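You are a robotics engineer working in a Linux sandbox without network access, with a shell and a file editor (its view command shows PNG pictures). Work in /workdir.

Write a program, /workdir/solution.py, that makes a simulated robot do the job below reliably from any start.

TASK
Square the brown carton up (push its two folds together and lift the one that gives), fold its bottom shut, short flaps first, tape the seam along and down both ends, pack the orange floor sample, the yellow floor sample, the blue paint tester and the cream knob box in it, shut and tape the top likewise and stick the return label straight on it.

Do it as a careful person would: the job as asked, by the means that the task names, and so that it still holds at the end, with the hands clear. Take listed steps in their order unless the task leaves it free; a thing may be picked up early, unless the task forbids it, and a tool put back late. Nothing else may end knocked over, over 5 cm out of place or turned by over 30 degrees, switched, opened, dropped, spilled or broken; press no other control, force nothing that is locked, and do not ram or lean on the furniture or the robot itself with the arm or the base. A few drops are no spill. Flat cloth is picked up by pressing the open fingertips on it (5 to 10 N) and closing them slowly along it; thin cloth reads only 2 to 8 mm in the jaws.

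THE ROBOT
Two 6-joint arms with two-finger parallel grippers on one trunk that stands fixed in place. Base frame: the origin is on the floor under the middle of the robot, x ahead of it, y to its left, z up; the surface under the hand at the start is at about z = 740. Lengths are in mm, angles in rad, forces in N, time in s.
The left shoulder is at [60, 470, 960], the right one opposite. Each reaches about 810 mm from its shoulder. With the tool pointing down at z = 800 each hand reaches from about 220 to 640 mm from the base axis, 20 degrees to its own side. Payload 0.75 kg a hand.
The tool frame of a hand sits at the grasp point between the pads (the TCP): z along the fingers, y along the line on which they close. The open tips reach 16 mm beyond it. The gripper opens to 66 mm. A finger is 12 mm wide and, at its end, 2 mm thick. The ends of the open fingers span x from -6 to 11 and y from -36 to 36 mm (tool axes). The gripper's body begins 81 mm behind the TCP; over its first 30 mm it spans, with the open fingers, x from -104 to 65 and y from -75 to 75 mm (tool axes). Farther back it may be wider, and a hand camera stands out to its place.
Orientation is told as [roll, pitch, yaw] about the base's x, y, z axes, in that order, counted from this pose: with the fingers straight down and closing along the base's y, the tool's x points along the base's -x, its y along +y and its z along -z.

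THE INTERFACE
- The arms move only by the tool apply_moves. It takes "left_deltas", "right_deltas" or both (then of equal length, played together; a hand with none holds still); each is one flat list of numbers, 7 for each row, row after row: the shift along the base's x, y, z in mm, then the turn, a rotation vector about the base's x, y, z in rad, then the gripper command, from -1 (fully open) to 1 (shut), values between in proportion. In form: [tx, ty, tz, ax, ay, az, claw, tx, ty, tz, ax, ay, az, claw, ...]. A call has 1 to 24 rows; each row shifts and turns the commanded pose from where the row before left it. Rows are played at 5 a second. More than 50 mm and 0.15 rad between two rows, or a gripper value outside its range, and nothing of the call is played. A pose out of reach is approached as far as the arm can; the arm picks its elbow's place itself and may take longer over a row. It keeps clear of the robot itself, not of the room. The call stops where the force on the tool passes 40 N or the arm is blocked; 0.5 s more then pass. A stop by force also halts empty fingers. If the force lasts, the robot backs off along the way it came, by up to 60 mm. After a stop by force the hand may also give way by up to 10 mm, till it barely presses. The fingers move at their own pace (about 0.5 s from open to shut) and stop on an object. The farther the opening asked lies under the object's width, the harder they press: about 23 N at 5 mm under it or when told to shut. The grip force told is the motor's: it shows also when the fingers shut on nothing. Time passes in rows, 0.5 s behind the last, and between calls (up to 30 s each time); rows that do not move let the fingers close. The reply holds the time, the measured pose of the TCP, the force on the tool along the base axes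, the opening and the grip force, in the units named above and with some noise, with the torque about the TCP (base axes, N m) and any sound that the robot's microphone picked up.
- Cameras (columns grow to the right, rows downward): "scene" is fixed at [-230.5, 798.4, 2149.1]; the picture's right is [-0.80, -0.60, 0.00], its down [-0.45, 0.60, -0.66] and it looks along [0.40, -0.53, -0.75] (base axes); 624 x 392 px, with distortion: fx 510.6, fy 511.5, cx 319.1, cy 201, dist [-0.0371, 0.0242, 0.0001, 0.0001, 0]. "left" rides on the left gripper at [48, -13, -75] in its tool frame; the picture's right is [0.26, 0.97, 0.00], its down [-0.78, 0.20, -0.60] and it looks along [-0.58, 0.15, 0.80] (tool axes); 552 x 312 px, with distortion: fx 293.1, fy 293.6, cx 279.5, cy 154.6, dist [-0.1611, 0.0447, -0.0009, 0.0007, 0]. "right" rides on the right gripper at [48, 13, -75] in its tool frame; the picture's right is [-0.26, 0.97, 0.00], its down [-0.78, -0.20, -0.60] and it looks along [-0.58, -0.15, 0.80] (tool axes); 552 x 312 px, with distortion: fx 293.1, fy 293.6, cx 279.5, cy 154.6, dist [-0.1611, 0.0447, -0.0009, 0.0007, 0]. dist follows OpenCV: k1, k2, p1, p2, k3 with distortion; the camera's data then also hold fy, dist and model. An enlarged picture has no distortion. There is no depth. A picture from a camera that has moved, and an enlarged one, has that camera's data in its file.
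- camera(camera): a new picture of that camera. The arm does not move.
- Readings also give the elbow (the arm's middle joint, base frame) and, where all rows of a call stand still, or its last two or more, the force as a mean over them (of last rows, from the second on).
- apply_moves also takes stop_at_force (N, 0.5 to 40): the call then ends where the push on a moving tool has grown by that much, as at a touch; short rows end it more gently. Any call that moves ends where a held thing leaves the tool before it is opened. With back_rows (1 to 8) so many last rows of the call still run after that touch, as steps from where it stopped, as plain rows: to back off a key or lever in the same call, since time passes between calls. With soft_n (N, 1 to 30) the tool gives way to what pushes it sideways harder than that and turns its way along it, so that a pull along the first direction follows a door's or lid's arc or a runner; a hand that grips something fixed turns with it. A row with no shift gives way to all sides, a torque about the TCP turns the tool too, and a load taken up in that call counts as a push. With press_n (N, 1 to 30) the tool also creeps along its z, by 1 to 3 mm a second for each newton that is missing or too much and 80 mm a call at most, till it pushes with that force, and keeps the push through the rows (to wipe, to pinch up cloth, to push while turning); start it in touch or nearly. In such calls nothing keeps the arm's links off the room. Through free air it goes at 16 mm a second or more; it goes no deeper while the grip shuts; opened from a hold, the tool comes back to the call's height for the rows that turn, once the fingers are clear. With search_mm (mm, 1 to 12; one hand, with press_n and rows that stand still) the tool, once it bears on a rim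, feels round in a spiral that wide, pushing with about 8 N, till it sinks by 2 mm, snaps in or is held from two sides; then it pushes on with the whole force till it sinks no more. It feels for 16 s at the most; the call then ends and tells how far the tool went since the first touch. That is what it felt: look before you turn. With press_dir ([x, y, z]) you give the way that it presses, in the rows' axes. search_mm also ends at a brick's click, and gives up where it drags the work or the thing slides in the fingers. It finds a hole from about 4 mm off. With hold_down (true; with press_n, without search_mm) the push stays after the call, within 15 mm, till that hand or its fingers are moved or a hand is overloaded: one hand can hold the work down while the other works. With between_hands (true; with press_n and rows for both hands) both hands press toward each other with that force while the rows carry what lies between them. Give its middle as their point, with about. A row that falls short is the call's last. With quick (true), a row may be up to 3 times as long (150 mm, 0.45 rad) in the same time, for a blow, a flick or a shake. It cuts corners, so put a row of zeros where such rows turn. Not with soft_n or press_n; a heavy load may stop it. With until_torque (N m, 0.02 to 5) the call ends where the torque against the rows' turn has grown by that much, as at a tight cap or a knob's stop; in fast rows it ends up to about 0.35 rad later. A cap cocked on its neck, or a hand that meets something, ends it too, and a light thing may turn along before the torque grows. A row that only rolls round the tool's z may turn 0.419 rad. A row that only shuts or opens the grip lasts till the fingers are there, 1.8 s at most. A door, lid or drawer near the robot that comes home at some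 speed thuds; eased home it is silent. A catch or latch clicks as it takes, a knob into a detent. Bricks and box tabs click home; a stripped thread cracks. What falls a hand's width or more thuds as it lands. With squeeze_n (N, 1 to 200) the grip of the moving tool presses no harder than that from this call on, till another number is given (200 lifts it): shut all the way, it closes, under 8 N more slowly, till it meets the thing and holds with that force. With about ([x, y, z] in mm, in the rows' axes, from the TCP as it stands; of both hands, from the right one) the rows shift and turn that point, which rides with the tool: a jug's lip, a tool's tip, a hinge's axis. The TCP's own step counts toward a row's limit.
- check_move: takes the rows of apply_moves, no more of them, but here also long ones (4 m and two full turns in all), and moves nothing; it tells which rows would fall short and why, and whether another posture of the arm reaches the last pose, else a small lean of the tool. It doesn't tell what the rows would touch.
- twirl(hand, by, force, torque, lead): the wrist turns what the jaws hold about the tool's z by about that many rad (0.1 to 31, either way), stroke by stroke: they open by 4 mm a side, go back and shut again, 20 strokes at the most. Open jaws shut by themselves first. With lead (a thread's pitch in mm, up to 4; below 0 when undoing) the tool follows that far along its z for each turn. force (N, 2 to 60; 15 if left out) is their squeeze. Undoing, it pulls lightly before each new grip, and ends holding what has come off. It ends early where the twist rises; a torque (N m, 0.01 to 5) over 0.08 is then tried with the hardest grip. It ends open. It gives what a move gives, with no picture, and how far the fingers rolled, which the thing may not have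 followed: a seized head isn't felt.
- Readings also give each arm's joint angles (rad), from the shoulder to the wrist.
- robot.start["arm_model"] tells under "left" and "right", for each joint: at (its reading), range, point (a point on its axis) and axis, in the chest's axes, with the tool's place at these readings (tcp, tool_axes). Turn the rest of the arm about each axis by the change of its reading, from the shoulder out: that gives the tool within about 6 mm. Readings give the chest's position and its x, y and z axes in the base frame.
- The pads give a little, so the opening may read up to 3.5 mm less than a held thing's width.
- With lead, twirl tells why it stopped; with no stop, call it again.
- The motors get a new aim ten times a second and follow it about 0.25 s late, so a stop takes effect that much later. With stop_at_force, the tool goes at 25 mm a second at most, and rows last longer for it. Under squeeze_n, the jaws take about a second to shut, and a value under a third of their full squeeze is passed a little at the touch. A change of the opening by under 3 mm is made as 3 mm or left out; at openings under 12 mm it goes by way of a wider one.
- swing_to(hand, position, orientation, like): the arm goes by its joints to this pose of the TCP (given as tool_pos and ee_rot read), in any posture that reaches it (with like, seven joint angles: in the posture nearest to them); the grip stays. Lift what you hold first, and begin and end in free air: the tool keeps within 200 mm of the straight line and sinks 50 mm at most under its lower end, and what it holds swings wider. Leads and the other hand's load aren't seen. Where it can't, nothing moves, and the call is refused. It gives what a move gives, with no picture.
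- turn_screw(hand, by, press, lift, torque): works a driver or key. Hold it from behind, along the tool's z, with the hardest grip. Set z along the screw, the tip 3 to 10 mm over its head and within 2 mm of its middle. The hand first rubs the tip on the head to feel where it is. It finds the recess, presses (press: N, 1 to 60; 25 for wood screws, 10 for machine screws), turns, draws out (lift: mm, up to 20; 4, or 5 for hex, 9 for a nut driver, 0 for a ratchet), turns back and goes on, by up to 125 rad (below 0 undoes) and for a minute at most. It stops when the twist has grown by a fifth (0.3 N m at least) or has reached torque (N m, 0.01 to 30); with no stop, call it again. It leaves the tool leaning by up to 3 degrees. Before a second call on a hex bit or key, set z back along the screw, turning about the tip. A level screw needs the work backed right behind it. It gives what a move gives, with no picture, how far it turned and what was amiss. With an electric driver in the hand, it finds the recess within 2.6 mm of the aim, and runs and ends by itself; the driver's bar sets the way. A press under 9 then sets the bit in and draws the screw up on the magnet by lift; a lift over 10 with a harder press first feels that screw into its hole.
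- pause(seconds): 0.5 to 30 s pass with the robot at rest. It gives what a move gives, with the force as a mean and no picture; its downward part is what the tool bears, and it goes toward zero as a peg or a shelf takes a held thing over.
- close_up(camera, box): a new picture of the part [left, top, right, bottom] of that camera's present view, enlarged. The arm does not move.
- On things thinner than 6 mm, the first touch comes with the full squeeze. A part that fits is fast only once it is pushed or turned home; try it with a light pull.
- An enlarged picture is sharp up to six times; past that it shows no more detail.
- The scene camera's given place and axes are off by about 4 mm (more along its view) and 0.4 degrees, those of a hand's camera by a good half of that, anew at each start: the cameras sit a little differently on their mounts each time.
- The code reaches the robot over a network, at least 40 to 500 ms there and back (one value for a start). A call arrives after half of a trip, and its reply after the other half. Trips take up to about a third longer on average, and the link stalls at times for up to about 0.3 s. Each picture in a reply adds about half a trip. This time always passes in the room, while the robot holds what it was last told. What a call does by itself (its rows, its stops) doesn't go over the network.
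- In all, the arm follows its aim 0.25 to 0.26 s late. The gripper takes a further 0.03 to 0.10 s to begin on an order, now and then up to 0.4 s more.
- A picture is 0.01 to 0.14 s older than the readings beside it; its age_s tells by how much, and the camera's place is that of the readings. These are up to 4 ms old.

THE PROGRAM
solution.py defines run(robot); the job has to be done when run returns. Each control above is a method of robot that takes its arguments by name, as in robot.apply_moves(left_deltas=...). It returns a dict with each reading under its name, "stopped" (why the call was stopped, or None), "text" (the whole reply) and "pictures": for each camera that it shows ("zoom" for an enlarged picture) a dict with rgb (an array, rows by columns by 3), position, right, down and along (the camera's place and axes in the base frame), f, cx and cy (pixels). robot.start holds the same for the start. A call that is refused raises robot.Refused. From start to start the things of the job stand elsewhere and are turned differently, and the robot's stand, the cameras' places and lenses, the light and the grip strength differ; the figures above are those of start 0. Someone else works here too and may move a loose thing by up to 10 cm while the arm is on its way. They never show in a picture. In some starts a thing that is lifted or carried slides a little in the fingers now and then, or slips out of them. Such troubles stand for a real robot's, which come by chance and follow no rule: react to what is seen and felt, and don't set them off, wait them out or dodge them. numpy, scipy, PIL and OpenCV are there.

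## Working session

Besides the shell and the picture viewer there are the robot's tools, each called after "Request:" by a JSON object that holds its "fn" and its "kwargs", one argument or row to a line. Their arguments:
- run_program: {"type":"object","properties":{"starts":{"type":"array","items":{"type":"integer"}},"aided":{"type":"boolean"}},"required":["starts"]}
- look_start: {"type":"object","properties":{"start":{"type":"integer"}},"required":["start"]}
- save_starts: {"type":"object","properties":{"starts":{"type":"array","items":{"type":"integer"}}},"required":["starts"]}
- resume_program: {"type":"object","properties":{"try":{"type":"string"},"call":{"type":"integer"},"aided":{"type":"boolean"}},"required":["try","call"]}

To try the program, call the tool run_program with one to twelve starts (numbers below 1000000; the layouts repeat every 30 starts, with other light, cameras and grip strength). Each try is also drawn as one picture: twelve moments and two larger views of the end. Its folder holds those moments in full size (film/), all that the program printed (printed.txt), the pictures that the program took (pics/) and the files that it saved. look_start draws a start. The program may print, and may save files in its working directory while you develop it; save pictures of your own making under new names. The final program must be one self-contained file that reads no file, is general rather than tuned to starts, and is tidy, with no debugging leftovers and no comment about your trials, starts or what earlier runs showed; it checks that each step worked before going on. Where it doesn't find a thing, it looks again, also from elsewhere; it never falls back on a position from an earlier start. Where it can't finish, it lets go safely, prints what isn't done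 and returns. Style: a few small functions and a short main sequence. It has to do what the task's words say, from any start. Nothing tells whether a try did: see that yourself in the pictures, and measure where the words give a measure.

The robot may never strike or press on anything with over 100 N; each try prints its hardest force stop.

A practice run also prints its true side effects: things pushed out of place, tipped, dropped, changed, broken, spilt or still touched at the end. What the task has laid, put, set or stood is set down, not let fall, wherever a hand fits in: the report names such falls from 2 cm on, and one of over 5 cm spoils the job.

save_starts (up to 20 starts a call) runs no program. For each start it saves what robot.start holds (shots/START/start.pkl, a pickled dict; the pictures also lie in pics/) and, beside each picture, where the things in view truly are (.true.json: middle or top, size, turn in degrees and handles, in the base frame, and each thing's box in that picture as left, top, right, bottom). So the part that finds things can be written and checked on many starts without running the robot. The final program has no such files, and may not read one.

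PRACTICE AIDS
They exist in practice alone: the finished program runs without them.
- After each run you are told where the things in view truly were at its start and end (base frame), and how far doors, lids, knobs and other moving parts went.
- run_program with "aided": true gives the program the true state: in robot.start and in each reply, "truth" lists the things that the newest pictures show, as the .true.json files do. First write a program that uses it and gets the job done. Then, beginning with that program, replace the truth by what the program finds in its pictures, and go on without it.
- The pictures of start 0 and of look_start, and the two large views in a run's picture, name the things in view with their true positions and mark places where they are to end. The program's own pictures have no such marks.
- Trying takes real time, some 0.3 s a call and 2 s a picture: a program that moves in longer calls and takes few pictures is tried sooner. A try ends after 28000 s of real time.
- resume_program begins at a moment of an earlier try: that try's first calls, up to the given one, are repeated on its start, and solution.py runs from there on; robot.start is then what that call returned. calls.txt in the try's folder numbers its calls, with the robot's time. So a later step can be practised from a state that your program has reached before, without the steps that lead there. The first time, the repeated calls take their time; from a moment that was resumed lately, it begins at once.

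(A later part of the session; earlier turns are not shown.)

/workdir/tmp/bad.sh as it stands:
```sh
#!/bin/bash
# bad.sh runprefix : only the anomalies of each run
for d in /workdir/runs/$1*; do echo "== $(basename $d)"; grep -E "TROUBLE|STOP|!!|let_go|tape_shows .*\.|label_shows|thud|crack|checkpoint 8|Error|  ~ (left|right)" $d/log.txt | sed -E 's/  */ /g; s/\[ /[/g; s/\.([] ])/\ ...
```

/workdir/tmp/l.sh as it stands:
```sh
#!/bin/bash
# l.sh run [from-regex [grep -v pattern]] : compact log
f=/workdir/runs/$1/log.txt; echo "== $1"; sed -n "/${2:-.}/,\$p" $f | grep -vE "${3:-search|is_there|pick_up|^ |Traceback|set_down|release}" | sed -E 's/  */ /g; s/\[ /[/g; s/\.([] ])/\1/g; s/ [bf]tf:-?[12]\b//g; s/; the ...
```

Request:
{"fn": "run_program", "kwargs": {
  "starts": [0,15,17,19,20,21,22,23,24,25],
  "aided": true
}}

```text
start 0: the program ran to its end; ended at 1746 s after 721 calls; force stops 0; side effects: none; picture: runs/098_start0/film.png
truly, at the start (base frame, mm): brown carton middle [374.0, -108.0, 742.0], turned -79.0 degrees; orange floor sample middle [319.0, 172.0, 750.0], turned -78.0 degrees; brown carton inside top [330.0, -116.0, 823.0], turned -79.0 degrees; yellow floor sample middle [456.0, 93.0, 750.0], turned 50.0 degrees; blue paint tester middle [627.0, -150.0, 760.0], turned -89.0 degrees; cream knob box middle [635.0, 178.0, 759.0], turned 91.0 degrees; return label middle [678.0, -328.0, 815.0], turned -93.0 degrees; brown carton back wall middle [404.0, -265.0, 751.0], turned to 178.0 degrees (shut 90.0, open 0.0); brown carton back bottom flap middle [315.0, -282.0, 751.0], turned to 0.0 degrees (shut 90.0, open 0.0); brown carton front bottom flap middle [284.0, -125.0, 742.0], turned to 0.0 degrees (shut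 90.0, open 0.0); brown carton back top flap middle [494.0, -247.0, 751.0], turned to 0.0 degrees (shut 90.0, open 0.0); brown carton left wall middle [368.0, -78.0, 748.0], turned to 2.0 degrees (shut 90.0, open 0.0); brown carton left bottom flap middle [282.0, -95.0, 748.0], turned to 0.0 degrees (shut 90.0, open 0.0); brown carton front top flap middle [464.0, -90.0, 742.0], turned to 0.0 degrees (shut 90.0, open 0.0); brown carton left top flap middle [454.0, -61.0, 748.0], turned to 0.0 degrees (shut 90.0, open 0.0); red tape gun middle [541.0, -489.0, 769.0], turned -7.0 degrees
truly, at the end (base frame, mm): brown carton middle [476.0, 23.0, 792.0], turned -73.0 degrees; return label middle [357.0, -5.0, 845.0], turned 17.0 degrees; brown carton left wall middle [365.0, 110.0, 792.0], turned to 91.7 degrees (shut 90.0, open 0.0); brown carton left top flap middle [375.0, 70.0, 836.0], turned to 94.8 degrees (shut 90.0, open 0.0); red tape gun middle [539.0, -497.0, 769.0], turned -18.0 degrees; brown carton right top flap middle [418.0, -66.0, 835.0], turned to 95.3 degrees (shut 90.0, open 0.0); brown carton right wall middle [429.0, -105.0, 792.0], turned to 91.7 degrees (shut 90.0, open 0.0)
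truly, parts that move: brown carton back wall turns from 90 (shut) to 0 (open) degrees: 178 at the start, 45 to 178 on the way, 88.3 at the end; brown carton back bottom flap turns from 90 (shut) to 0 (open) degrees: 0 at the start, -76 to 90.5 on the way, 90 at the end; brown carton front bottom flap turns from 90 (shut) to 0 (open) degrees: 0 at the start, -0.1 to 90.5 on the way, 90 at the end; brown carton back top flap turns from 90 (shut) to 0 (open) degrees: 0 at the start, -3.5 to 90.5 on the way, 90.4 at the end; brown carton left wall turns from 90 (shut) to 0 (open) degrees: 2 at the start, 2 to 135 on the way, 91.7 at the end; brown carton left bottom flap turns from 90 (shut) to 0 (open) degrees: 0 at the start, -12.2 to 167.3 on the way, 89.7 at the end; brown carton front top flap turns from 90 (shut) to 0 (open) degrees: 0 at the start, -0.1 to 90.5 on the way, 90.4 at the end; brown carton left top flap turns from 90 (shut) to 0 (open) degrees: 0 at the start, -11.7 to 167 on the way, 94.8 at the end
done

start 15: the program ran to its end; ended at 1418 s after 650 calls; force stops 0; side effects: none; picture: runs/098_start15/film.png
truly, at the start (base frame, mm): brown carton middle [428.0, 20.0, 742.0], turned -90.0 degrees; orange floor sample middle [337.0, 238.0, 750.0], turned -102.0 degrees; brown carton inside top [383.0, 20.0, 823.0], turned -90.0 degrees; yellow floor sample middle [468.0, 214.0, 750.0], turned -168.0 degrees; blue paint tester middle [594.0, 300.0, 760.0], turned 28.0 degrees; cream knob box middle [617.0, 117.0, 759.0], turned 81.0 degrees; return label middle [648.0, -250.0, 815.0], turned -90.0 degrees; brown carton back bottom flap middle [337.0, -140.0, 751.0], turned to 0.0 degrees (shut 90.0, open 0.0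); brown carton front bottom flap middle [337.0, 20.0, 742.0], turned to 0.0 degrees (shut 90.0, open 0.0); brown carton left bottom flap middle [341.0, 50.0, 748.0], turned to 0.0 degrees (shut 90.0, open 0.0); brown carton back wall middle [428.0, -140.0, 751.0], turned to 178.0 degrees (shut 90.0, open 0.0); brown carton left wall middle [428.0, 50.0, 748.0], turned to 2.0 degrees (shut 90.0, open 0.0); brown carton back top flap middle [519.0, -140.0, 751.0], turned to 0.0 degrees (shut 90.0, open 0.0); brown carton front top flap middle [519.0, 20.0, 742.0], turned to 0.0 degrees (shut 90.0, open 0.0); brown carton left top flap middle [515.0, 50.0, 748.0], turned to 0.0 degrees (shut 90.0, open 0.0); red tape gun middle [452.0, -368.0, 769.0], turned 5.0 degrees
truly, at the end (base frame, mm): brown carton middle [467.0, 14.0, 792.0], turned -70.0 degrees; return label middle [354.0, -28.0, 845.0], turned 21.0 degrees; red tape gun middle [449.0, -369.0, 769.0], turned 0.0 degrees; brown carton left wall middle [353.0, 88.0, 792.0], turned to 87.6 degrees (shut 90.0, open 0.0); brown carton right top flap middle [414.0, -84.0, 837.0], turned to 93.0 degrees (shut 90.0, open 0.0); brown carton left top flap middle [369.0, 51.0, 836.0], turned to 93.8 degrees (shut 90.0, open 0.0); brown carton right wall middle [430.0, -122.0, 792.0], turned to 87.6 degrees (shut 90.0, open 0.0); brown carton back top flap middle [354.0, -34.0, 843.0], turned to 90.3 degrees (shut 90.0, open 0.0)
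truly, parts that move: brown carton back bottom flap turns from 90 (shut) to 0 (open) degrees: 0 at the start, -83.7 to 90.4 on the way, 90 at the end; brown carton front bottom flap turns from 90 (shut) to 0 (open) degrees: 0 at the start, -0.1 to 90.4 on the way, 90 at the end; brown carton left bottom flap turns from 90 (shut) to 0 (open) degrees: 0 at the start, -12.3 to 167.2 on the way, 89.7 at the end; brown carton back wall turns from 90 (shut) to 0 (open) degrees: 178 at the start, 45 to 178 on the way, 92.4 at the end; brown carton left wall turns from 90 (shut) to 0 (open) degrees: 2 at the start, 2 to 135 on the way, 87.6 at the end; brown carton back top flap turns from 90 (shut) to 0 (open) degrees: 0 at the start, -1.9 to 90.4 on the way, 90.3 at the end; brown carton front top flap turns from 90 (shut) to 0 (open) degrees: 0 at the start, -3.1 to 90.4 on the way, 90.3 at the end; brown carton left top flap turns from 90 (shut) to 0 (open) degrees: 0 at the start, -11.5 to 166.4 on the way, 93.8 at the end
done

start 17: the program ran to its end; ended at 2059 s after 983 calls; force stops 2, the hardest at 40 N; side effects: none; picture: runs/098_start17/film.png
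truly, at the start (base frame, mm): brown carton middle [366.0, 53.0, 742.0], turned -77.0 degrees; orange floor sample middle [329.0, 315.0, 750.0], turned -72.0 degrees; brown carton inside top [323.0, 42.0, 823.0], turned -77.0 degrees; yellow floor sample middle [472.0, 276.0, 750.0], turned -114.0 degrees; blue paint tester middle [608.0, 96.0, 760.0], turned 142.0 degrees; cream knob box middle [577.0, 232.0, 759.0], turned -31.0 degrees; return label middle [667.0, -182.0, 815.0], turned -90.0 degrees; brown carton back bottom flap middle [315.0, -124.0, 751.0], turned to 0.0 degrees (shut 90.0, open 0.0); brown carton back wall middle [403.0, -103.0, 751.0], turned to 178.0 degrees (shut 90.0, open 0.0); brown carton front bottom flap middle [277.0, 32.0, 742.0], turned to 0.0 degrees (shut 90.0, open 0.0); brown carton left bottom flap middle [274.0, 62.0, 748.0], turned to 0.0 degrees (shut 90.0, open 0.0); brown carton left top flap middle [444.0, 102.0, 748.0], turned to 0.0 degrees (shut 90.0, open 0.0); brown carton left wall middle [359.0, 82.0, 748.0], turned to 2.0 degrees (shut 90.0, open 0.0); brown carton back top flap middle [492.0, -81.0, 751.0], turned to 0.0 degrees (shut 90.0, open 0.0); brown carton front top flap middle [455.0, 74.0, 742.0], turned to 0.0 degrees (shut 90.0, open 0.0); red tape gun middle [435.0, -264.0, 769.0], turned -3.0 degrees
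truly, at the end (base frame, mm): brown carton middle [453.0, 11.0, 792.0], turned -43.0 degrees; yellow floor sample middle [395.0, -43.0, 757.0], turned 138.0 degrees; blue paint tester middle [405.0, -36.0, 788.0], turned 99.0 degrees; return label middle [667.0, -181.0, 815.0], turned -90.0 degrees; red tape gun middle [405.0, -275.0, 769.0], turned -2.0 degrees; brown carton back top flap middle [359.0, -81.0, 867.0], turned to 53.4 degrees (shut 90.0, open 0.0); brown carton back wall middle [337.0, -105.0, 792.0], turned to 87.7 degrees (shut 90.0, open 0.0); brown carton right top flap middle [449.0, -94.0, 836.0], turned to 94.3 degrees (shut 90.0, open 0.0); brown carton right wall middle [477.0, -123.0, 792.0], turned to 92.3 degrees (shut 90.0, open 0.0)
truly, parts that move: brown carton back bottom flap turns from 90 (shut) to 0 (open) degrees: 0 at the start, -82 to 90.5 on the way, 90 at the end; brown carton back wall turns from 90 (shut) to 0 (open) degrees: 178 at the start, 45 to 178 on the way, 87.7 at the end; brown carton front bottom flap turns from 90 (shut) to 0 (open) degrees: 0 at the start, -0.1 to 90.4 on the way, 90 at the end; brown carton left bottom flap turns from 90 (shut) to 0 (open) degrees: 0 at the start, -13.3 to 166.9 on the way, 89.7 at the end; brown carton left top flap turns from 90 (shut) to 0 (open) degrees: 0 at the start, -12.8 to 166.5 on the way, 93.8 at the end; brown carton left wall turns from 90 (shut) to 0 (open) degrees: 2 at the start, 2 to 135 on the way, 92.3 at the end; brown carton back top flap turns from 90 (shut) to 0 (open) degrees: 0 at the start, -4.2 to 90.4 on the way, 53.4 at the end; brown carton front top flap turns from 90 (shut) to 0 (open) degrees: 0 at the start, -2.2 to 90.4 on the way, 53.4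 at the end
STOP in shut and tape the top shut and tape: the roller left its track

start 19: the program ran to its end; ended at 1449 s after 661 calls; force stops 0; side effects: none; picture: runs/098_start19/film.png
truly, at the start (base frame, mm): brown carton middle [346.0, 22.0, 742.0], turned -85.0 degrees; orange floor sample middle [326.0, 193.0, 750.0], turned 21.0 degrees; brown carton inside top [301.0, 18.0, 823.0], turned -85.0 degrees; yellow floor sample middle [454.0, 234.0, 750.0], turned 96.0 degrees; blue paint tester middle [571.0, 178.0, 760.0], turned 1.0 degrees; cream knob box middle [585.0, 291.0, 759.0], turned -52.0 degrees; return label middle [680.0, -251.0, 815.0], turned -95.0 degrees; brown carton back bottom flap middle [267.0, -145.0, 751.0], turned to 0.0 degrees (shut 90.0, open 0.0); brown carton front bottom flap middle [255.0, 15.0, 742.0], turned to 0.0 degrees (shut 90.0, open 0.0); brown carton back wall middle [358.0, -138.0, 751.0], turned to 178.0 degrees (shut 90.0, open 0.0); brown carton left bottom flap middle [256.0, 45.0, 748.0], turned to 0.0 degrees (shut 90.0, open 0.0); brown carton left wall middle [343.0, 52.0, 748.0], turned to 2.0 degrees (shut 90.0, open 0.0); brown carton back top flap middle [449.0, -130.0, 751.0], turned to 0.0 degrees (shut 90.0, open 0.0); brown carton front top flap middle [437.0, 29.0, 742.0], turned to 0.0 degrees (shut 90.0, open 0.0); brown carton left top flap middle [430.0, 59.0, 748.0], turned to 0.0 degrees (shut 90.0, open 0.0); red tape gun middle [430.0, -321.0, 769.0], turned 5.0 degrees
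truly, at the end (base frame, mm): brown carton middle [468.0, 31.0, 792.0], turned -76.0 degrees; return label middle [352.0, -6.0, 845.0], turned 15.0 degrees; red tape gun middle [419.0, -321.0, 769.0], turned 1.0 degrees; brown carton left wall middle [361.0, 118.0, 792.0], turned to 89.3 degrees (shut 90.0, open 0.0); brown carton left top flap middle [372.0, 79.0, 836.0], turned to 94.0 degrees (shut 90.0, open 0.0); brown carton right top flap middle [406.0, -59.0, 837.0], turned to 93.0 degrees (shut 90.0, open 0.0); brown carton right wall middle [417.0, -99.0, 792.0], turned to 89.3 degrees (shut 90.0, open 0.0)
truly, parts that move: brown carton back bottom flap turns from 90 (shut) to 0 (open) degrees: 0 at the start, -80.5 to 90.6 on the way, 90 at the end; brown carton front bottom flap turns from 90 (shut) to 0 (open) degrees: 0 at the start, -0.1 to 90.6 on the way, 90 at the end; brown carton back wall turns from 90 (shut) to 0 (open) degrees: 178 at the start, 45 to 178 on the way, 90.7 at the end; brown carton left bottom flap turns from 90 (shut) to 0 (open) degrees: 0 at the start, -13.3 to 167.1 on the way, 89.7 at the end; brown carton left wall turns from 90 (shut) to 0 (open) degrees: 2 at the start, 2 to 135 on the way, 89.3 at the end; brown carton back top flap turns from 90 (shut) to 0 (open) degrees: 0 at the start, -5 to 90.5 on the way, 90.4 at the end; brown carton front top flap turns from 90 (shut) to 0 (open) degrees: 0 at the start, -0.8 to 90.5 on the way, 90.4 at the end; brown carton left top flap turns from 90 (shut) to 0 (open) degrees: 0 at the start, -12.7 to 166.3 on the way, 94 at the end
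done

start 20: the program ran to its end; ended at 1425 s after 660 calls; force stops 0; side effects: none; picture: runs/098_start20/film.png
truly, at the start (base frame, mm): brown carton middle [428.0, 70.0, 742.0], turned -90.0 degrees; orange floor sample middle [304.0, 298.0, 750.0], turned 29.0 degrees; brown carton inside top [383.0, 70.0, 823.0], turned -90.0 degrees; yellow floor sample middle [416.0, 275.0, 750.0], turned -92.0 degrees; blue paint tester middle [637.0, 248.0, 760.0], turned 18.0 degrees; cream knob box middle [484.0, 366.0, 759.0], turned -83.0 degrees; return label middle [648.0, -200.0, 815.0], turned -90.0 degrees; brown carton back bottom flap middle [337.0, -90.0, 751.0], turned to 0.0 degrees (shut 90.0, open 0.0); brown carton front bottom flap middle [337.0, 70.0, 742.0], turned to 0.0 degrees (shut 90.0, open 0.0); brown carton back wall middle [428.0, -90.0, 751.0], turned to 178.0 degrees (shut 90.0, open 0.0); brown carton left bottom flap middle [341.0, 100.0, 748.0], turned to 0.0 degrees (shut 90.0, open 0.0); brown carton left wall middle [428.0, 100.0, 748.0], turned to 2.0 degrees (shut 90.0, open 0.0); brown carton left top flap middle [515.0, 100.0, 748.0], turned to 0.0 degrees (shut 90.0, open 0.0); brown carton back top flap middle [519.0, -90.0, 751.0], turned to 0.0 degrees (shut 90.0, open 0.0); brown carton front top flap middle [519.0, 70.0, 742.0], turned to 0.0 degrees (shut 90.0, open 0.0); red tape gun middle [452.0, -318.0, 769.0], turned 5.0 degrees
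truly, at the end (base frame, mm): brown carton middle [480.0, 23.0, 792.0], turned -74.0 degrees; return label middle [358.0, -6.0, 845.0], turned 17.0 degrees; red tape gun middle [455.0, -318.0, 769.0], turned 1.0 degrees; brown carton left wall middle [369.0, 111.0, 792.0], turned to 92.0 degrees (shut 90.0, open 0.0); brown carton left top flap middle [379.0, 71.0, 836.0], turned to 94.3 degrees (shut 90.0, open 0.0); brown carton right top flap middle [422.0, -65.0, 837.0], turned to 93.1 degrees (shut 90.0, open 0.0); brown carton right wall middle [432.0, -104.0, 792.0], turned to 92.0 degrees (shut 90.0, open 0.0)
truly, parts that move: brown carton back bottom flap turns from 90 (shut) to 0 (open) degrees: 0 at the start, -78.4 to 90.4 on the way, 90 at the end; brown carton front bottom flap turns from 90 (shut) to 0 (open) degrees: 0 at the start, -0.1 to 90.4 on the way, 90 at the end; brown carton back wall turns from 90 (shut) to 0 (open) degrees: 178 at the start, 45 to 178 on the way, 88 at the end; brown carton left bottom flap turns from 90 (shut) to 0 (open) degrees: 0 at the start, -14.5 to 167.2 on the way, 89.7 at the end; brown carton left wall turns from 90 (shut) to 0 (open) degrees: 2 at the start, 2 to 135 on the way, 92 at the end; brown carton left top flap turns from 90 (shut) to 0 (open) degrees: 0 at the start, -12.9 to 166.7 on the way, 94.3 at the end; brown carton back top flap turns from 90 (shut) to 0 (open) degrees: 0 at the start, -4.3 to 90.4 on the way, 90.4 at the end; brown carton front top flap turns from 90 (shut) to 0 (open) degrees: 0 at the start, -1.5 to 90.4 on the way, 90.3 at the end
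done

start 21: the program ran to its end; ended at 1353 s after 651 calls; force stops 0; side effects: none; picture: runs/098_start21/film.png
truly, at the start (base frame, mm): brown carton middle [400.0, 49.0, 742.0], turned -96.0 degrees; orange floor sample middle [315.0, 316.0, 750.0], turned 109.0 degrees; brown carton inside top [355.0, 54.0, 823.0], turned -96.0 degrees; yellow floor sample middle [450.0, 297.0, 750.0], turned 140.0 degrees; blue paint tester middle [624.0, 299.0, 760.0], turned 156.0 degrees; cream knob box middle [599.0, 32.0, 759.0], turned 176.0 degrees; return label middle [680.0, -283.0, 815.0], turned -66.0 degrees; brown carton back bottom flap middle [292.0, -100.0, 751.0], turned to 0.0 degrees (shut 90.0, open 0.0); brown carton back wall middle [383.0, -110.0, 751.0], turned to 178.0 degrees (shut 90.0, open 0.0); brown carton back top flap middle [474.0, -119.0, 751.0], turned to 0.0 degrees (shut 90.0, open 0.0); brown carton front bottom flap middle [309.0, 59.0, 742.0], turned to 0.0 degrees (shut 90.0, open 0.0); brown carton left bottom flap middle [316.0, 88.0, 748.0], turned to 0.0 degrees (shut 90.0, open 0.0); brown carton left wall middle [403.0, 79.0, 748.0], turned to 2.0 degrees (shut 90.0, open 0.0); brown carton front top flap middle [490.0, 40.0, 742.0], turned to 0.0 degrees (shut 90.0, open 0.0); brown carton left top flap middle [490.0, 70.0, 748.0], turned to 0.0 degrees (shut 90.0, open 0.0); red tape gun middle [425.0, -388.0, 769.0], turned 6.0 degrees
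truly, at the end (base frame, mm): brown carton middle [473.0, 30.0, 792.0], turned -74.0 degrees; return label middle [357.0, -1.0, 845.0], turned 19.0 degrees; red tape gun middle [421.0, -392.0, 769.0], turned -2.0 degrees; brown carton left wall middle [363.0, 114.0, 792.0], turned to 89.7 degrees (shut 90.0, open 0.0); brown carton left top flap middle [374.0, 75.0, 837.0], turned to 92.7 degrees (shut 90.0, open 0.0); brown carton right top flap middle [414.0, -62.0, 837.0], turned to 93.4 degrees (shut 90.0, open 0.0); brown carton right wall middle [425.0, -101.0, 792.0], turned to 89.7 degrees (shut 90.0, open 0.0)
truly, parts that move: brown carton back bottom flap turns from 90 (shut) to 0 (open) degrees: 0 at the start, -82.5 to 90.7 on the way, 90 at the end; brown carton back wall turns from 90 (shut) to 0 (open) degrees: 178 at the start, 45 to 178 on the way, 90.3 at the end; brown carton back top flap turns from 90 (shut) to 0 (open) degrees: 0 at the start, -4.7 to 90.5 on the way, 90.4 at the end; brown carton front bottom flap turns from 90 (shut) to 0 (open) degrees: 0 at the start, -0.1 to 90.6 on the way, 90 at the end; brown carton left bottom flap turns from 90 (shut) to 0 (open) degrees: 0 at the start, -13 to 167.5 on the way, 89.7 at the end; brown carton left wall turns from 90 (shut) to 0 (open) degrees: 2 at the start, 2 to 135 on the way, 89.7 at the end; brown carton front top flap turns from 90 (shut) to 0 (open) degrees: 0 at the start, -1.7 to 90.5 on the way, 90.4 at the end; brown carton left top flap turns from 90 (shut) to 0 (open) degrees: 0 at the start, -12.8 to 163.9 on the way, 92.7 at the end
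done

start 22: the program ran to its end; ended at 1457 s after 678 calls; force stops 0; side effects: none; picture: runs/098_start22/film.png
truly, at the start (base frame, mm): brown carton middle [452.0, -29.0, 742.0], turned -81.0 degrees; orange floor sample middle [343.0, 240.0, 750.0], turned -112.0 degrees; brown carton inside top [408.0, -37.0, 823.0], turned -81.0 degrees; yellow floor sample middle [473.0, 229.0, 750.0], turned 169.0 degrees; blue paint tester middle [420.0, 139.0, 760.0], turned 180.0 degrees; cream knob box middle [620.0, 180.0, 759.0], turned 30.0 degrees; return label middle [746.0, -324.0, 815.0], turned -74.0 degrees; brown carton back bottom flap middle [387.0, -202.0, 751.0], turned to 0.0 degrees (shut 90.0, open 0.0); brown carton left bottom flap middle [360.0, -14.0, 748.0], turned to 0.0 degrees (shut 90.0, open 0.0); brown carton left wall middle [447.0, 0.0, 748.0], turned to 2.0 degrees (shut 90.0, open 0.0); brown carton front bottom flap middle [361.0, -44.0, 742.0], turned to 0.0 degrees (shut 90.0, open 0.0); brown carton back wall middle [477.0, -187.0, 751.0], turned to 178.0 degrees (shut 90.0, open 0.0); brown carton left top flap middle [533.0, 14.0, 748.0], turned to 0.0 degrees (shut 90.0, open 0.0); brown carton front top flap middle [542.0, -15.0, 742.0], turned to 0.0 degrees (shut 90.0, open 0.0); brown carton back top flap middle [567.0, -173.0, 751.0], turned to 0.0 degrees (shut 90.0, open 0.0); red tape gun middle [492.0, -382.0, 769.0], turned 23.0 degrees
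truly, at the end (base frame, mm): brown carton middle [476.0, 24.0, 792.0], turned -74.0 degrees; return label middle [357.0, -4.0, 845.0], turned 21.0 degrees; red tape gun middle [496.0, -386.0, 769.0], turned 22.0 degrees; brown carton left wall middle [365.0, 110.0, 792.0], turned to 91.8 degrees (shut 90.0, open 0.0); brown carton left top flap middle [375.0, 71.0, 837.0], turned to 93.4 degrees (shut 90.0, open 0.0); brown carton right top flap middle [418.0, -65.0, 838.0], turned to 91.3 degrees (shut 90.0, open 0.0); brown carton right wall middle [428.0, -104.0, 792.0], turned to 91.8 degrees (shut 90.0, open 0.0)
truly, parts that move: brown carton back bottom flap turns from 90 (shut) to 0 (open) degrees: 0 at the start, -83.1 to 90.5 on the way, 90 at the end; brown carton left bottom flap turns from 90 (shut) to 0 (open) degrees: 0 at the start, -12.1 to 167.2 on the way, 89.7 at the end; brown carton left wall turns from 90 (shut) to 0 (open) degrees: 2 at the start, 2 to 135 on the way, 91.8 at the end; brown carton front bottom flap turns from 90 (shut) to 0 (open) degrees: 0 at the start, -0.1 to 90.5 on the way, 90 at the end; brown carton back wall turns from 90 (shut) to 0 (open) degrees: 178 at the start, 45 to 178 on the way, 88.2 at the end; brown carton left top flap turns from 90 (shut) to 0 (open) degrees: 0 at the start, -12.1 to 165.8 on the way, 93.4 at the end; brown carton front top flap turns from 90 (shut) to 0 (open) degrees: 0 at the start, -0.6 to 90.3 on the way, 90.3 at the end; brown carton back top flap turns from 90 (shut) to 0 (open) degrees: 0 at the start, -4.4 to 90.4 on the way, 90.3 at the end
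done

start 23: the program ran to its end; ended at 1498 s after 640 calls; force stops 0; side effects: none; picture: runs/098_start23/film.png
truly, at the start (base frame, mm): brown carton middle [435.0, 73.0, 742.0], turned -92.0 degrees; orange floor sample middle [357.0, 414.0, 750.0], turned -80.0 degrees; brown carton inside top [390.0, 75.0, 823.0], turned -92.0 degrees; yellow floor sample middle [640.0, 201.0, 750.0], turned -79.0 degrees; blue paint tester middle [320.0, 249.0, 760.0], turned 48.0 degrees; cream knob box middle [614.0, 321.0, 759.0], turned 30.0 degrees; return label middle [665.0, -200.0, 815.0], turned -78.0 degrees; brown carton back bottom flap middle [338.0, -84.0, 751.0], turned to 0.0 degrees (shut 90.0, open 0.0); brown carton back wall middle [430.0, -87.0, 751.0], turned to 178.0 degrees (shut 90.0, open 0.0); brown carton front bottom flap middle [343.0, 76.0, 742.0], turned to 0.0 degrees (shut 90.0, open 0.0); brown carton left bottom flap middle [348.0, 106.0, 748.0], turned to 0.0 degrees (shut 90.0, open 0.0); brown carton left wall middle [436.0, 103.0, 748.0], turned to 2.0 degrees (shut 90.0, open 0.0); brown carton back top flap middle [521.0, -90.0, 751.0], turned to 0.0 degrees (shut 90.0, open 0.0); brown carton front top flap middle [526.0, 70.0, 742.0], turned to 0.0 degrees (shut 90.0, open 0.0); brown carton left top flap middle [523.0, 100.0, 748.0], turned to 0.0 degrees (shut 90.0, open 0.0); red tape gun middle [430.0, -359.0, 769.0], turned 9.0 degrees
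truly, at the end (base frame, mm): brown carton middle [479.0, 27.0, 792.0], turned -74.0 degrees; return label middle [358.0, -2.0, 845.0], turned 17.0 degrees; red tape gun middle [425.0, -370.0, 769.0], turned 1.0 degrees; brown carton left wall middle [369.0, 114.0, 792.0], turned to 91.6 degrees (shut 90.0, open 0.0); brown carton left top flap middle [379.0, 75.0, 836.0], turned to 94.0 degrees (shut 90.0, open 0.0); brown carton right top flap middle [421.0, -61.0, 837.0], turned to 93.0 degrees (shut 90.0, open 0.0); brown carton right wall middle [431.0, -101.0, 792.0], turned to 91.6 degrees (shut 90.0, open 0.0)
truly, parts that move: brown carton back bottom flap turns from 90 (shut) to 0 (open) degrees: 0 at the start, -79.2 to 90.5 on the way, 90 at the end; brown carton back wall turns from 90 (shut) to 0 (open) degrees: 178 at the start, 45 to 178 on the way, 88.4 at the end; brown carton front bottom flap turns from 90 (shut) to 0 (open) degrees: 0 at the start, -0.1 to 90.5 on the way, 90 at the end; brown carton left bottom flap turns from 90 (shut) to 0 (open) degrees: 0 at the start, -13.4 to 167 on the way, 89.7 at the end; brown carton left wall turns from 90 (shut) to 0 (open) degrees: 2 at the start, 2 to 135 on the way, 91.6 at the end; brown carton back top flap turns from 90 (shut) to 0 (open) degrees: 0 at the start, -4.5 to 90.5 on the way, 90.4 at the end; brown carton front top flap turns from 90 (shut) to 0 (open) degrees: 0 at the start, -1 to 90.4 on the way, 90.3 at the end; brown carton left top flap turns from 90 (shut) to 0 (open) degrees: 0 at the start, -12.8 to 166.6 on the way, 94 at the end
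done

start 24: the program ran to its end; ended at 2236 s after 975 calls; force stops 0; side effects: none; picture: runs/098_start24/film.png
truly, at the start (base frame, mm): brown carton middle [478.0, 70.0, 742.0], turned -90.0 degrees; orange floor sample middle [376.0, 286.0, 750.0], turned -87.0 degrees; brown carton inside top [433.0, 70.0, 823.0], turned -90.0 degrees; yellow floor sample middle [514.0, 374.0, 750.0], turned -140.0 degrees; blue paint tester middle [533.0, 252.0, 760.0], turned -45.0 degrees; cream knob box middle [698.0, 217.0, 759.0], turned 130.0 degrees; return label middle [698.0, -200.0, 815.0], turned -90.0 degrees; brown carton back bottom flap middle [387.0, -90.0, 751.0], turned to 0.0 degrees (shut 90.0, open 0.0); brown carton back wall middle [478.0, -90.0, 751.0], turned to 178.0 degrees (shut 90.0, open 0.0); brown carton front bottom flap middle [387.0, 70.0, 742.0], turned to 0.0 degrees (shut 90.0, open 0.0); brown carton left bottom flap middle [391.0, 100.0, 748.0], turned to 0.0 degrees (shut 90.0, open 0.0); brown carton left wall middle [478.0, 100.0, 748.0], turned to 2.0 degrees (shut 90.0, open 0.0); brown carton back top flap middle [569.0, -90.0, 751.0], turned to 0.0 degrees (shut 90.0, open 0.0); brown carton front top flap middle [569.0, 70.0, 742.0], turned to 0.0 degrees (shut 90.0, open 0.0); brown carton left top flap middle [565.0, 100.0, 748.0], turned to 0.0 degrees (shut 90.0, open 0.0); red tape gun middle [502.0, -318.0, 769.0], turned 5.0 degrees
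truly, at the end (base frame, mm): brown carton middle [476.0, 28.0, 792.0], turned -73.0 degrees; return label middle [358.0, -5.0, 845.0], turned 18.0 degrees; red tape gun middle [489.0, -360.0, 769.0], turned 22.0 degrees; brown carton left wall middle [364.0, 112.0, 792.0], turned to 91.2 degrees (shut 90.0, open 0.0); brown carton left top flap middle [375.0, 73.0, 836.0], turned to 93.8 degrees (shut 90.0, open 0.0); brown carton right top flap middle [419.0, -63.0, 836.0], turned to 94.3 degrees (shut 90.0, open 0.0); brown carton right wall middle [430.0, -102.0, 792.0], turned to 91.2 degrees (shut 90.0, open 0.0)
truly, parts that move: brown carton back bottom flap turns from 90 (shut) to 0 (open) degrees: 0 at the start, -82.5 to 90.5 on the way, 90 at the end; brown carton back wall turns from 90 (shut) to 0 (open) degrees: 178 at the start, 45 to 178 on the way, 88.8 at the end; brown carton front bottom flap turns from 90 (shut) to 0 (open) degrees: 0 at the start, -0.1 to 90.4 on the way, 90 at the end; brown carton left bottom flap turns from 90 (shut) to 0 (open) degrees: 0 at the start, -12.7 to 167.1 on the way, 89.7 at the end; brown carton left wall turns from 90 (shut) to 0 (open) degrees: 2 at the start, 2 to 135 on the way, 91.2 at the end; brown carton back top flap turns from 90 (shut) to 0 (open) degrees: 0 at the start, -4.1 to 90.5 on the way, 90.4 at the end; brown carton front top flap turns from 90 (shut) to 0 (open) degrees: 0 at the start, -2 to 90.5 on the way, 90.4 at the end; brown carton left top flap turns from 90 (shut) to 0 (open) degrees: 0 at the start, -11.6 to 166.5 on the way, 93.8 at the end
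done

start 25: the program ran to its end; ended at 1566 s after 615 calls; force stops 0; side effects: none; picture: runs/098_start25/film.png
truly, at the start (base frame, mm): brown carton middle [428.0, 70.0, 742.0], turned -90.0 degrees; orange floor sample middle [296.0, 263.0, 750.0], turned 121.0 degrees; brown carton inside top [383.0, 70.0, 823.0], turned -90.0 degrees; yellow floor sample middle [470.0, 289.0, 750.0], turned -96.0 degrees; blue paint tester middle [562.0, 331.0, 760.0], turned -90.0 degrees; cream knob box middle [616.0, 234.0, 759.0], turned 106.0 degrees; return label middle [648.0, -200.0, 815.0], turned -90.0 degrees; brown carton back bottom flap middle [337.0, -90.0, 751.0], turned to 0.0 degrees (shut 90.0, open 0.0); brown carton front bottom flap middle [337.0, 70.0, 742.0], turned to 0.0 degrees (shut 90.0, open 0.0); brown carton left bottom flap middle [341.0, 100.0, 748.0], turned to 0.0 degrees (shut 90.0, open 0.0); brown carton back wall middle [428.0, -90.0, 751.0], turned to 178.0 degrees (shut 90.0, open 0.0); brown carton left wall middle [428.0, 100.0, 748.0], turned to 2.0 degrees (shut 90.0, open 0.0); brown carton back top flap middle [519.0, -90.0, 751.0], turned to 0.0 degrees (shut 90.0, open 0.0); brown carton front top flap middle [519.0, 70.0, 742.0], turned to 0.0 degrees (shut 90.0, open 0.0); brown carton left top flap middle [515.0, 100.0, 748.0], turned to 0.0 degrees (shut 90.0, open 0.0)
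truly, at the end (base frame, mm): brown carton middle [476.0, 25.0, 792.0], turned -73.0 degrees; return label middle [361.0, -7.0, 845.0], turned 18.0 degrees; red tape gun middle [445.0, -317.0, 769.0], turned 3.0 degrees; brown carton left wall middle [365.0, 110.0, 792.0], turned to 90.7 degrees (shut 90.0, open 0.0); brown carton left top flap middle [376.0, 71.0, 835.0], turned to 95.6 degrees (shut 90.0, open 0.0); brown carton right top flap middle [419.0, -65.0, 837.0], turned to 92.7 degrees (shut 90.0, open 0.0); brown carton right wall middle [430.0, -104.0, 792.0], turned to 90.7 degrees (shut 90.0, open 0.0)
truly, parts that move: brown carton back bottom flap turns from 90 (shut) to 0 (open) degrees: 0 at the start, -80.7 to 90.7 on the way, 90 at the end; brown carton front bottom flap turns from 90 (shut) to 0 (open) degrees: 0 at the start, -0.1 to 90.5 on the way, 90 at the end; brown carton left bottom flap turns from 90 (shut) to 0 (open) degrees: 0 at the start, -13.4 to 167.7 on the way, 89.7 at the end; brown carton back wall turns from 90 (shut) to 0 (open) degrees: 178 at the start, 45 to 178 on the way, 89.3 at the end; brown carton left wall turns from 90 (shut) to 0 (open) degrees: 2 at the start, 2 to 135 on the way, 90.7 at the end; brown carton back top flap turns from 90 (shut) to 0 (open) degrees: 0 at the start, -5.1 to 90.6 on the way, 90.5 at the end; brown carton front top flap turns from 90 (shut) to 0 (open) degrees: 0 at the start, -1.8 to 90.5 on the way, 90.4 at the end; brown carton left top flap turns from 90 (shut) to 0 (open) degrees: 0 at the start, -12.3 to 167.4 on the way, 95.6 at the end
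done
```

```bash
cd /workdir; N=24 tmp/bad.sh 098 | grep -v "short by [3-6]"
```

```text
== 098_start0
132/334 pick_up TROUBLE the paint tester is not in the fingers
142/359 let_go
542/1304 == checkpoint 8 after pack it o[54 3 17]/-1/0 y[4 6 17]/0/0 k[-52 6 26]/0/0 p[17 4 48]/-89/0
715/1727 label_shows True fit 0.86 [-39 3 91] 
== 098_start15
471/1037 == checkpoint 8 after pack it o[52 -4 17]/0/0 y[3 -2 17]/0/0 k[-55 -2 25]/-3/3 p[14 -1 48]/27/0
644/1402 label_shows True fit 0.99 [-38 2 91] 
== 098_start17
124/277 !! stopped in row 4 (left hand): the held thing left the tool [pick_up:1286]
124/277 pick_up TROUBLE a move was stopped (stopped in row 4 (left hand): the held thing left the tool; the commanded pose is now the measured one)
125/278 !! stopped in row 1 (left hand): the held thing left the tool [let_go:1693]
131/291 let_go
512/1088 == checkpoint 8 after pack it o[53 6 17]/0/0 y[2 5 17]/0/0 k[-53 7 26]/-5/0 p[14 4 48]/-39/0
573/1210 !! stopped in row 1 (right hand): the force on the tool passed its limit at 40 N  [settle:676]
595/1261 let_go
610/1298 tape_shows ..#.......#.....
658/1371 !! stopped in row 11 (right hand): the force on the tool passed its limit at 40 N  [draw_off:1603]
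676/1416 let_go
775/1620 let_go
790/1657 tape_shows .#..............
867/1812 let_go
882/1850 tape_shows #...............
959/2005 let_go
974/2042 tape_shows ###.............
974/2042 STOP in shut and tape the top Trouble(shut and tape: the roller left its track) 
983/2059 let_go
== 098_start19
472/1041 == checkpoint 8 after pack it o[55 3 17]/0/0 y[4 1 17]/-1/0 k[-52 2 25]/-2/3 p[13 -1 48]/1/0
655/1433 label_shows True fit 0.96 [-40 3 89] 
== 098_start20
66/193 !! stopped in row 4 (left hand): the force on the tool changed by as much as was asked [pick_up:1280]
66/193 pick_up TROUBLE the fingers met something at the orange sample
74/206 let_go
470/1038 == checkpoint 8 after pack it o[55 1 17]/-1/0 y[4 5 17]/-2/0 k[-51 8 26]/-2/0 p[14 9 48]/17/0
654/1409 label_shows True fit 0.94 [-42 2 90] 
== 098_start21
453/971 == checkpoint 8 after pack it o[54 -2 17]/0/0 y[2 -4 17]/-1/0 k[-52 3 26]/-7/0 p[14 -4 48]/-25/0
644/1334 label_shows True fit 0.92 [-35 2 93] 
== 098_start22
477/1044 ~ left hand OOR: row 24 (row 24: the arm is stretched; short by 20.0 mm and 0.052 rad) [travel:717]
493/1073 == checkpoint 8 after pack it o[54 -1 17]/0/0 y[2 6 17]/-1/0 k[-52 6 26]/-1/0 p[15 5 48]/-1/0
672/1441 label_shows True fit 0.95 [-40 3 95] 
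== 098_start23
379/927 ~ left hand OOR: row 1 (row 1: the arm is stretched; short by 10.0 mm and 0.035 rad) [travel:717]
452/1073 == checkpoint 8 after pack it o[55 3 17]/0/0 y[2 3 17]/-1/0 k[-52 8 26]/-2/0 p[13 7 48]/47/0
634/1480 label_shows True fit 0.99 [-42 2 91] 
== 098_start24
312/737 tape_shows ...#############
407/959 tape_shows ...#############
429/1006 !! stopped in row 5 (right hand): the held thing left the tool [take_gun:1478]
438/1028 let_go
456/1078 tape_shows ...#############
556/1318 tape_shows ...#############
793/1830 == checkpoint 8 after pack it o[54 3 17]/0/0 y[0 1 17]/-1/0 k[-54 7 26]/2/0 p[12 1 48]/-47/0
968/2216 label_shows True fit 0.92 [-38 2 90] 
== 098_start25
428/1109 == checkpoint 8 after pack it o[54 4 17]/0/0 y[3 2 17]/-1/0 k[-53 6 26]/-5/0 p[14 -4 48]/88/0
609/1547 label_shows True fit 0.99 [-36 0 91] 
```

```bash
cd /workdir; W=120 tmp/l.sh 098_start17 "checkpoint 9" | head -34; W=100 tmp/l.sh 098_start24 "checkpoint 5" | grep -E "roll \[-1[0-9][0-9]|measure|tape_shows|watch" | head -60
```

```text
== 098_start17
525/1119 == checkpoint 9 after fold the short top flaps o[53 6 17]/0/0 y[2 5 17]/0/0 k[-53 7 26]/-5/0 p[14 4 48]/-39/0
546/1164 fold_long_flaps l err[-5 -2 -2] w65 r err[1 2 -1] w28 | [450 12 792] -43.0/90 bbf:90 btf:90 fbf:90 ftf:90 lbf:9
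550/1171 watch_carton fit 0.80 [389 -51 46 88 90 98 90 98] | [450 12 792] -43.0/90 bbf:90 btf:90 fbf:90 ftf:90 lbf:90 lt
565/1196 measure_gun droop 41 grip 32.9 21.6 true 39
570/1205 measure_gun droop 39 grip 32.5 21.6 true 39
573/1210 !! stopped in row 1 (right hand): the force on the tool passed its limit at 40 N ; the commanded pose is now th
575/1217 roll [-185 50] read [-2 -189 42] [2 -1 -7] w21.6
588/1244 put_gun_back l err[-0 -1 4] w66 r err[-2 0 0] w48 | [450 12 792] -43.0/90 bbf:90 btf:53 fbf:90 ftf:53 lbf:90 lt
595/1261 let_go
599/1269 watch_carton fit 0.79 [389 -49 46 88 90 98 90 98] | [450 12 792] -43.0/90 bbf:90 btf:53 fbf:90 ftf:53 lbf:90 lt
610/1298 tape_shows ..#.......#.....
615/1309 watch_carton fit 0.75 [368 -61 54 88 90 98 90 98] | [419 11 792] -34.0/90 bbf:90 btf:83 fbf:90 ftf:73 lbf:90 lt
632/1335 measure_gun droop 44 grip 33.3 21.6 true 43
637/1343 measure_gun droop 42 grip 33.3 21.6 true 44
645/1352 measure_gun droop 41 grip 32.7 21.6 true 42
653/1361 measure_gun droop 34 grip 31.8 21.6 true 35
657/1368 roll [-125 -23] read [-20 -107 -78] [-0 -5 -3] w22.3
658/1371 !! stopped in row 11 (right hand): the force on the tool passed its limit at 40 N ; the commanded pose is now t
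669/1396 put_gun_back l err[13 -11 37] w66 r err[0 -0 -1] w48 | [419 9 792] -35.0/90 bbf:90 btf:53 fbf:90 ftf:53 lbf:90 
676/1416 let_go
686/1439 watch_carton fit 0.74 [368 -61 54 88 90 98 90 98] | [419 9 792] -35.0/90 bbf:90 btf:53 fbf:90 ftf:53 lbf:90 ltf
691/1459 watch_carton fit 0.86 [367 -60 54 88 55 98 55 98] | [419 9 792] -35.0/90 bbf:90 btf:53 fbf:90 ftf:53 lbf:90 ltf
713/1506 fold_long_flaps l err[-3 4 -3] w66 r err[-4 4 -1] w28 | [454 10 792] -43.0/90 bbf:90 btf:90 fbf:90 ftf:90 lbf:9
717/1512 watch_carton fit 0.79 [393 -54 47 88 90 98 90 98] | [454 10 792] -43.0/90 bbf:90 btf:90 fbf:90 ftf:90 lbf:90 lt
736/1541 measure_gun droop 44 grip 32.7 21.6 true 43
741/1549 measure_gun droop 44 grip 33.0 21.6 true 44
749/1557 measure_gun droop 39 grip 32.2 21.6 true 39
753/1564 roll [-125 -23] read [-22 -123 -70] [1 -7 -4] w22.0
755/1575 roll [-185 50] read [-25 -187 -5] [3 -1 -7] w21.6
768/1603 put_gun_back l err[0 0 4] w66 r err[-1 3 0] w48 | [455 10 792] -43.0/90 bbf:90 btf:53 fbf:90 ftf:53 lbf:90 ltf:
775/1620 let_go
779/1627 watch_carton fit 0.77 [393 -52 46 88 90 98 90 98] | [455 10 792] -43.0/90 bbf:90 btf:53 fbf:90 ftf:53 lbf:90 lt
790/1657 tape_shows .#..............
224/535 watch_carton fit 0.80 [387 -76 46 91 90 94 90 95] | [330 -137 871] -45.0/90 bbf:90 fbf:90 lb
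241/561 measure_gun droop 58 grip 20.9 21.8 true 57
246/572 measure_gun droop 56 grip 21.4 21.8 true 57
254/580 measure_gun droop 35 grip 20.5 21.8 true 35
257/587 roll [-125 -23] read [1 -124 -28] [4 -11 -5] w23.0 rip
258/589 roll [-125 4] read [-0 -121 -4] [2 -6 -8] w23.7
259/591 roll [-125 23] read [0 -120 16] [1 -4 -10] w23.7
260/594 roll [-124 28] read [4 -123 27] [7 -7 -3] w21.9
261/598 roll [-102 29] read [1 -94 28] [6 -3 -4] w21.8
262/600 roll [-102 19] read [-1 -102 22] [4 -4 9] w22.1 snap, rip
298/695 watch_carton fit 0.88 [396 -76 49 91 90 94 90 95] | [343 -138 871] -42.0/90 bbf:90 fbf:90 lb
312/737 tape_shows ...#############
321/758 watch_carton fit 0.83 [395 -76 49 91 90 94 90 95] | [341 -141 871] -42.0/90 bbf:90 fbf:90 lb
338/786 measure_gun droop 58 grip 21.3 21.8 true 56
343/797 measure_gun droop 56 grip 21.3 21.8 true 57
351/805 measure_gun droop 36 grip 21.1 21.8 true 36
354/812 roll [-125 -23] read [1 -122 -30] [7 -14 -7] w23.8 rip
355/814 roll [-125 10] read [-0 -120 4] [4 -8 -7] w24.2
356/816 roll [-125 28] read [1 -120 21] [2 -4 -8] w24.2
357/818 roll [-124 28] read [2 -124 25] [7 -9 -5] w22.1
358/822 roll [-102 31] read [1 -92 30] [7 -5 -3] w21.8
359/825 roll [-102 19] read [-2 -101 23] [5 -5 10] w22.7 snap, rip
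393/917 watch_carton fit 0.89 [398 -77 49 91 90 94 90 95] | [344 -140 871] -42.0/90 bbf:90 fbf:90 lb
407/959 tape_shows ...#############
416/980 watch_carton fit 0.84 [397 -77 49 91 90 94 90 95] | [343 -142 871] -42.0/90 bbf:90 fbf:90 lb
442/1035 watch_carton fit 0.90 [398 -80 49 91 90 94 90 95] | [343 -142 871] -42.0/90 bbf:90 fbf:90 l
456/1078 tape_shows ...#############
466/1105 watch_carton fit 0.83 [397 -81 49 91 90 94 90 95] | [343 -144 871] -42.0/90 bbf:90 fbf:90 l
485/1144 measure_gun droop 62 grip 21.1 21.8 true 59
490/1154 measure_gun droop 59 grip 20.4 21.8 true 59
498/1162 measure_gun droop 33 grip 20.8 21.8 true 32
501/1170 roll [-125 -23] read [0 -124 -28] [6 -13 -6] w22.7 rip
502/1171 roll [-125 1] read [0 -120 -7] [2 -5 -9] w23.8
503/1173 roll [-125 25] read [1 -120 18] [1 -5 -9] w23.8
504/1176 roll [-124 28] read [3 -123 26] [7 -7 -4] w21.9
505/1180 roll [-102 30] read [3 -95 30] [8 -4 -3] w21.8
506/1183 roll [-102 18] read [-3 -103 24] [3 -4 9] w22.1 snap, rip
542/1273 watch_carton fit 0.89 [400 -80 49 91 90 94 90 95] | [346 -143 871] -42.0/90 bbf:90 fbf:90 l
556/1318 tape_shows ...#############
566/1346 watch_carton fit 0.83 [400 -81 49 91 90 94 90 95] | [345 -145 871] -42.0/90 bbf:90 fbf:90 l
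586/1387 measure_gun droop 58 grip 21.5 21.8 true 57
591/1397 measure_gun droop 56 grip 21.1 21.8 true 57
599/1405 measure_gun droop 37 grip 21.0 21.8 true 38
602/1412 roll [-125 -23] read [2 -123 -28] [6 -13 -6] w22.4 rip
603/1413 roll [-125 -1] read [-0 -118 -8] [3 -6 -9] w23.5 rip
604/1415 roll [-125 21] read [1 -118 14] [2 -4 -9] w23.5
605/1418 roll [-124 28] read [3 -123 25] [8 -9 -4] w21.9
606/1422 roll [-102 31] read [2 -94 29] [8 -5 -2] w21.8
607/1425 roll [-102 18] read [-3 -102 19] [5 -4 8] w21.9 rip
642/1513 watch_carton fit 0.86 [400 -80 48 91 90 94 90 95] | [346 -142 871] -42.0/90 bbf:90 fbf:90 l
649/1534 tape_shows ################
665/1570 watch_carton fit 0.95 [467 -41 0 89 0 0 0 0] | [466 -44 905] -90.0/180 bbf:90 fbf:90 lbf:93
682/1612 watch_carton fit 0.97 [382 43 1 88 2 -2 -4 -1] | [464 42 792] -89.0/90 bbf:90 fbf:90 lbf:92
710/1666 watch_carton fit 0.93 [380 43 1 88 2 -2 -4 -1] | [463 42 792] -89.0/90 bbf:90 fbf:90 lbf:90
738/1723 watch_carton fit 0.91 [375 48 2 88 2 -2 -4 -1] | [460 48 792] -89.0/90 bbf:90 fbf:90 lbf:90
764/1776 watch_carton fit 0.91 [376 48 2 88 2 -2 -4 -1] | [460 48 792] -88.0/90 bbf:90 fbf:90 lbf:90
792/1828 watch_carton fit 0.92 [376 48 2 88 2 -2 -4 -1] | [460 48 792] -88.0/90 bbf:90 fbf:90 lbf:90
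805/1859 watch_carton fit 0.88 [376 48 2 88 2 96 -4 96] | [460 48 792] -88.0/90 bbf:90 fbf:90 lbf:90
830/1914 watch_carton fit 0.79 [386 -83 42 88 90 96 90 96] | [449 -31 792] -49.0/90 bbf:90 btf:90 fb
846/1942 measure_gun droop 56 grip 21.2 21.8 true 57
```

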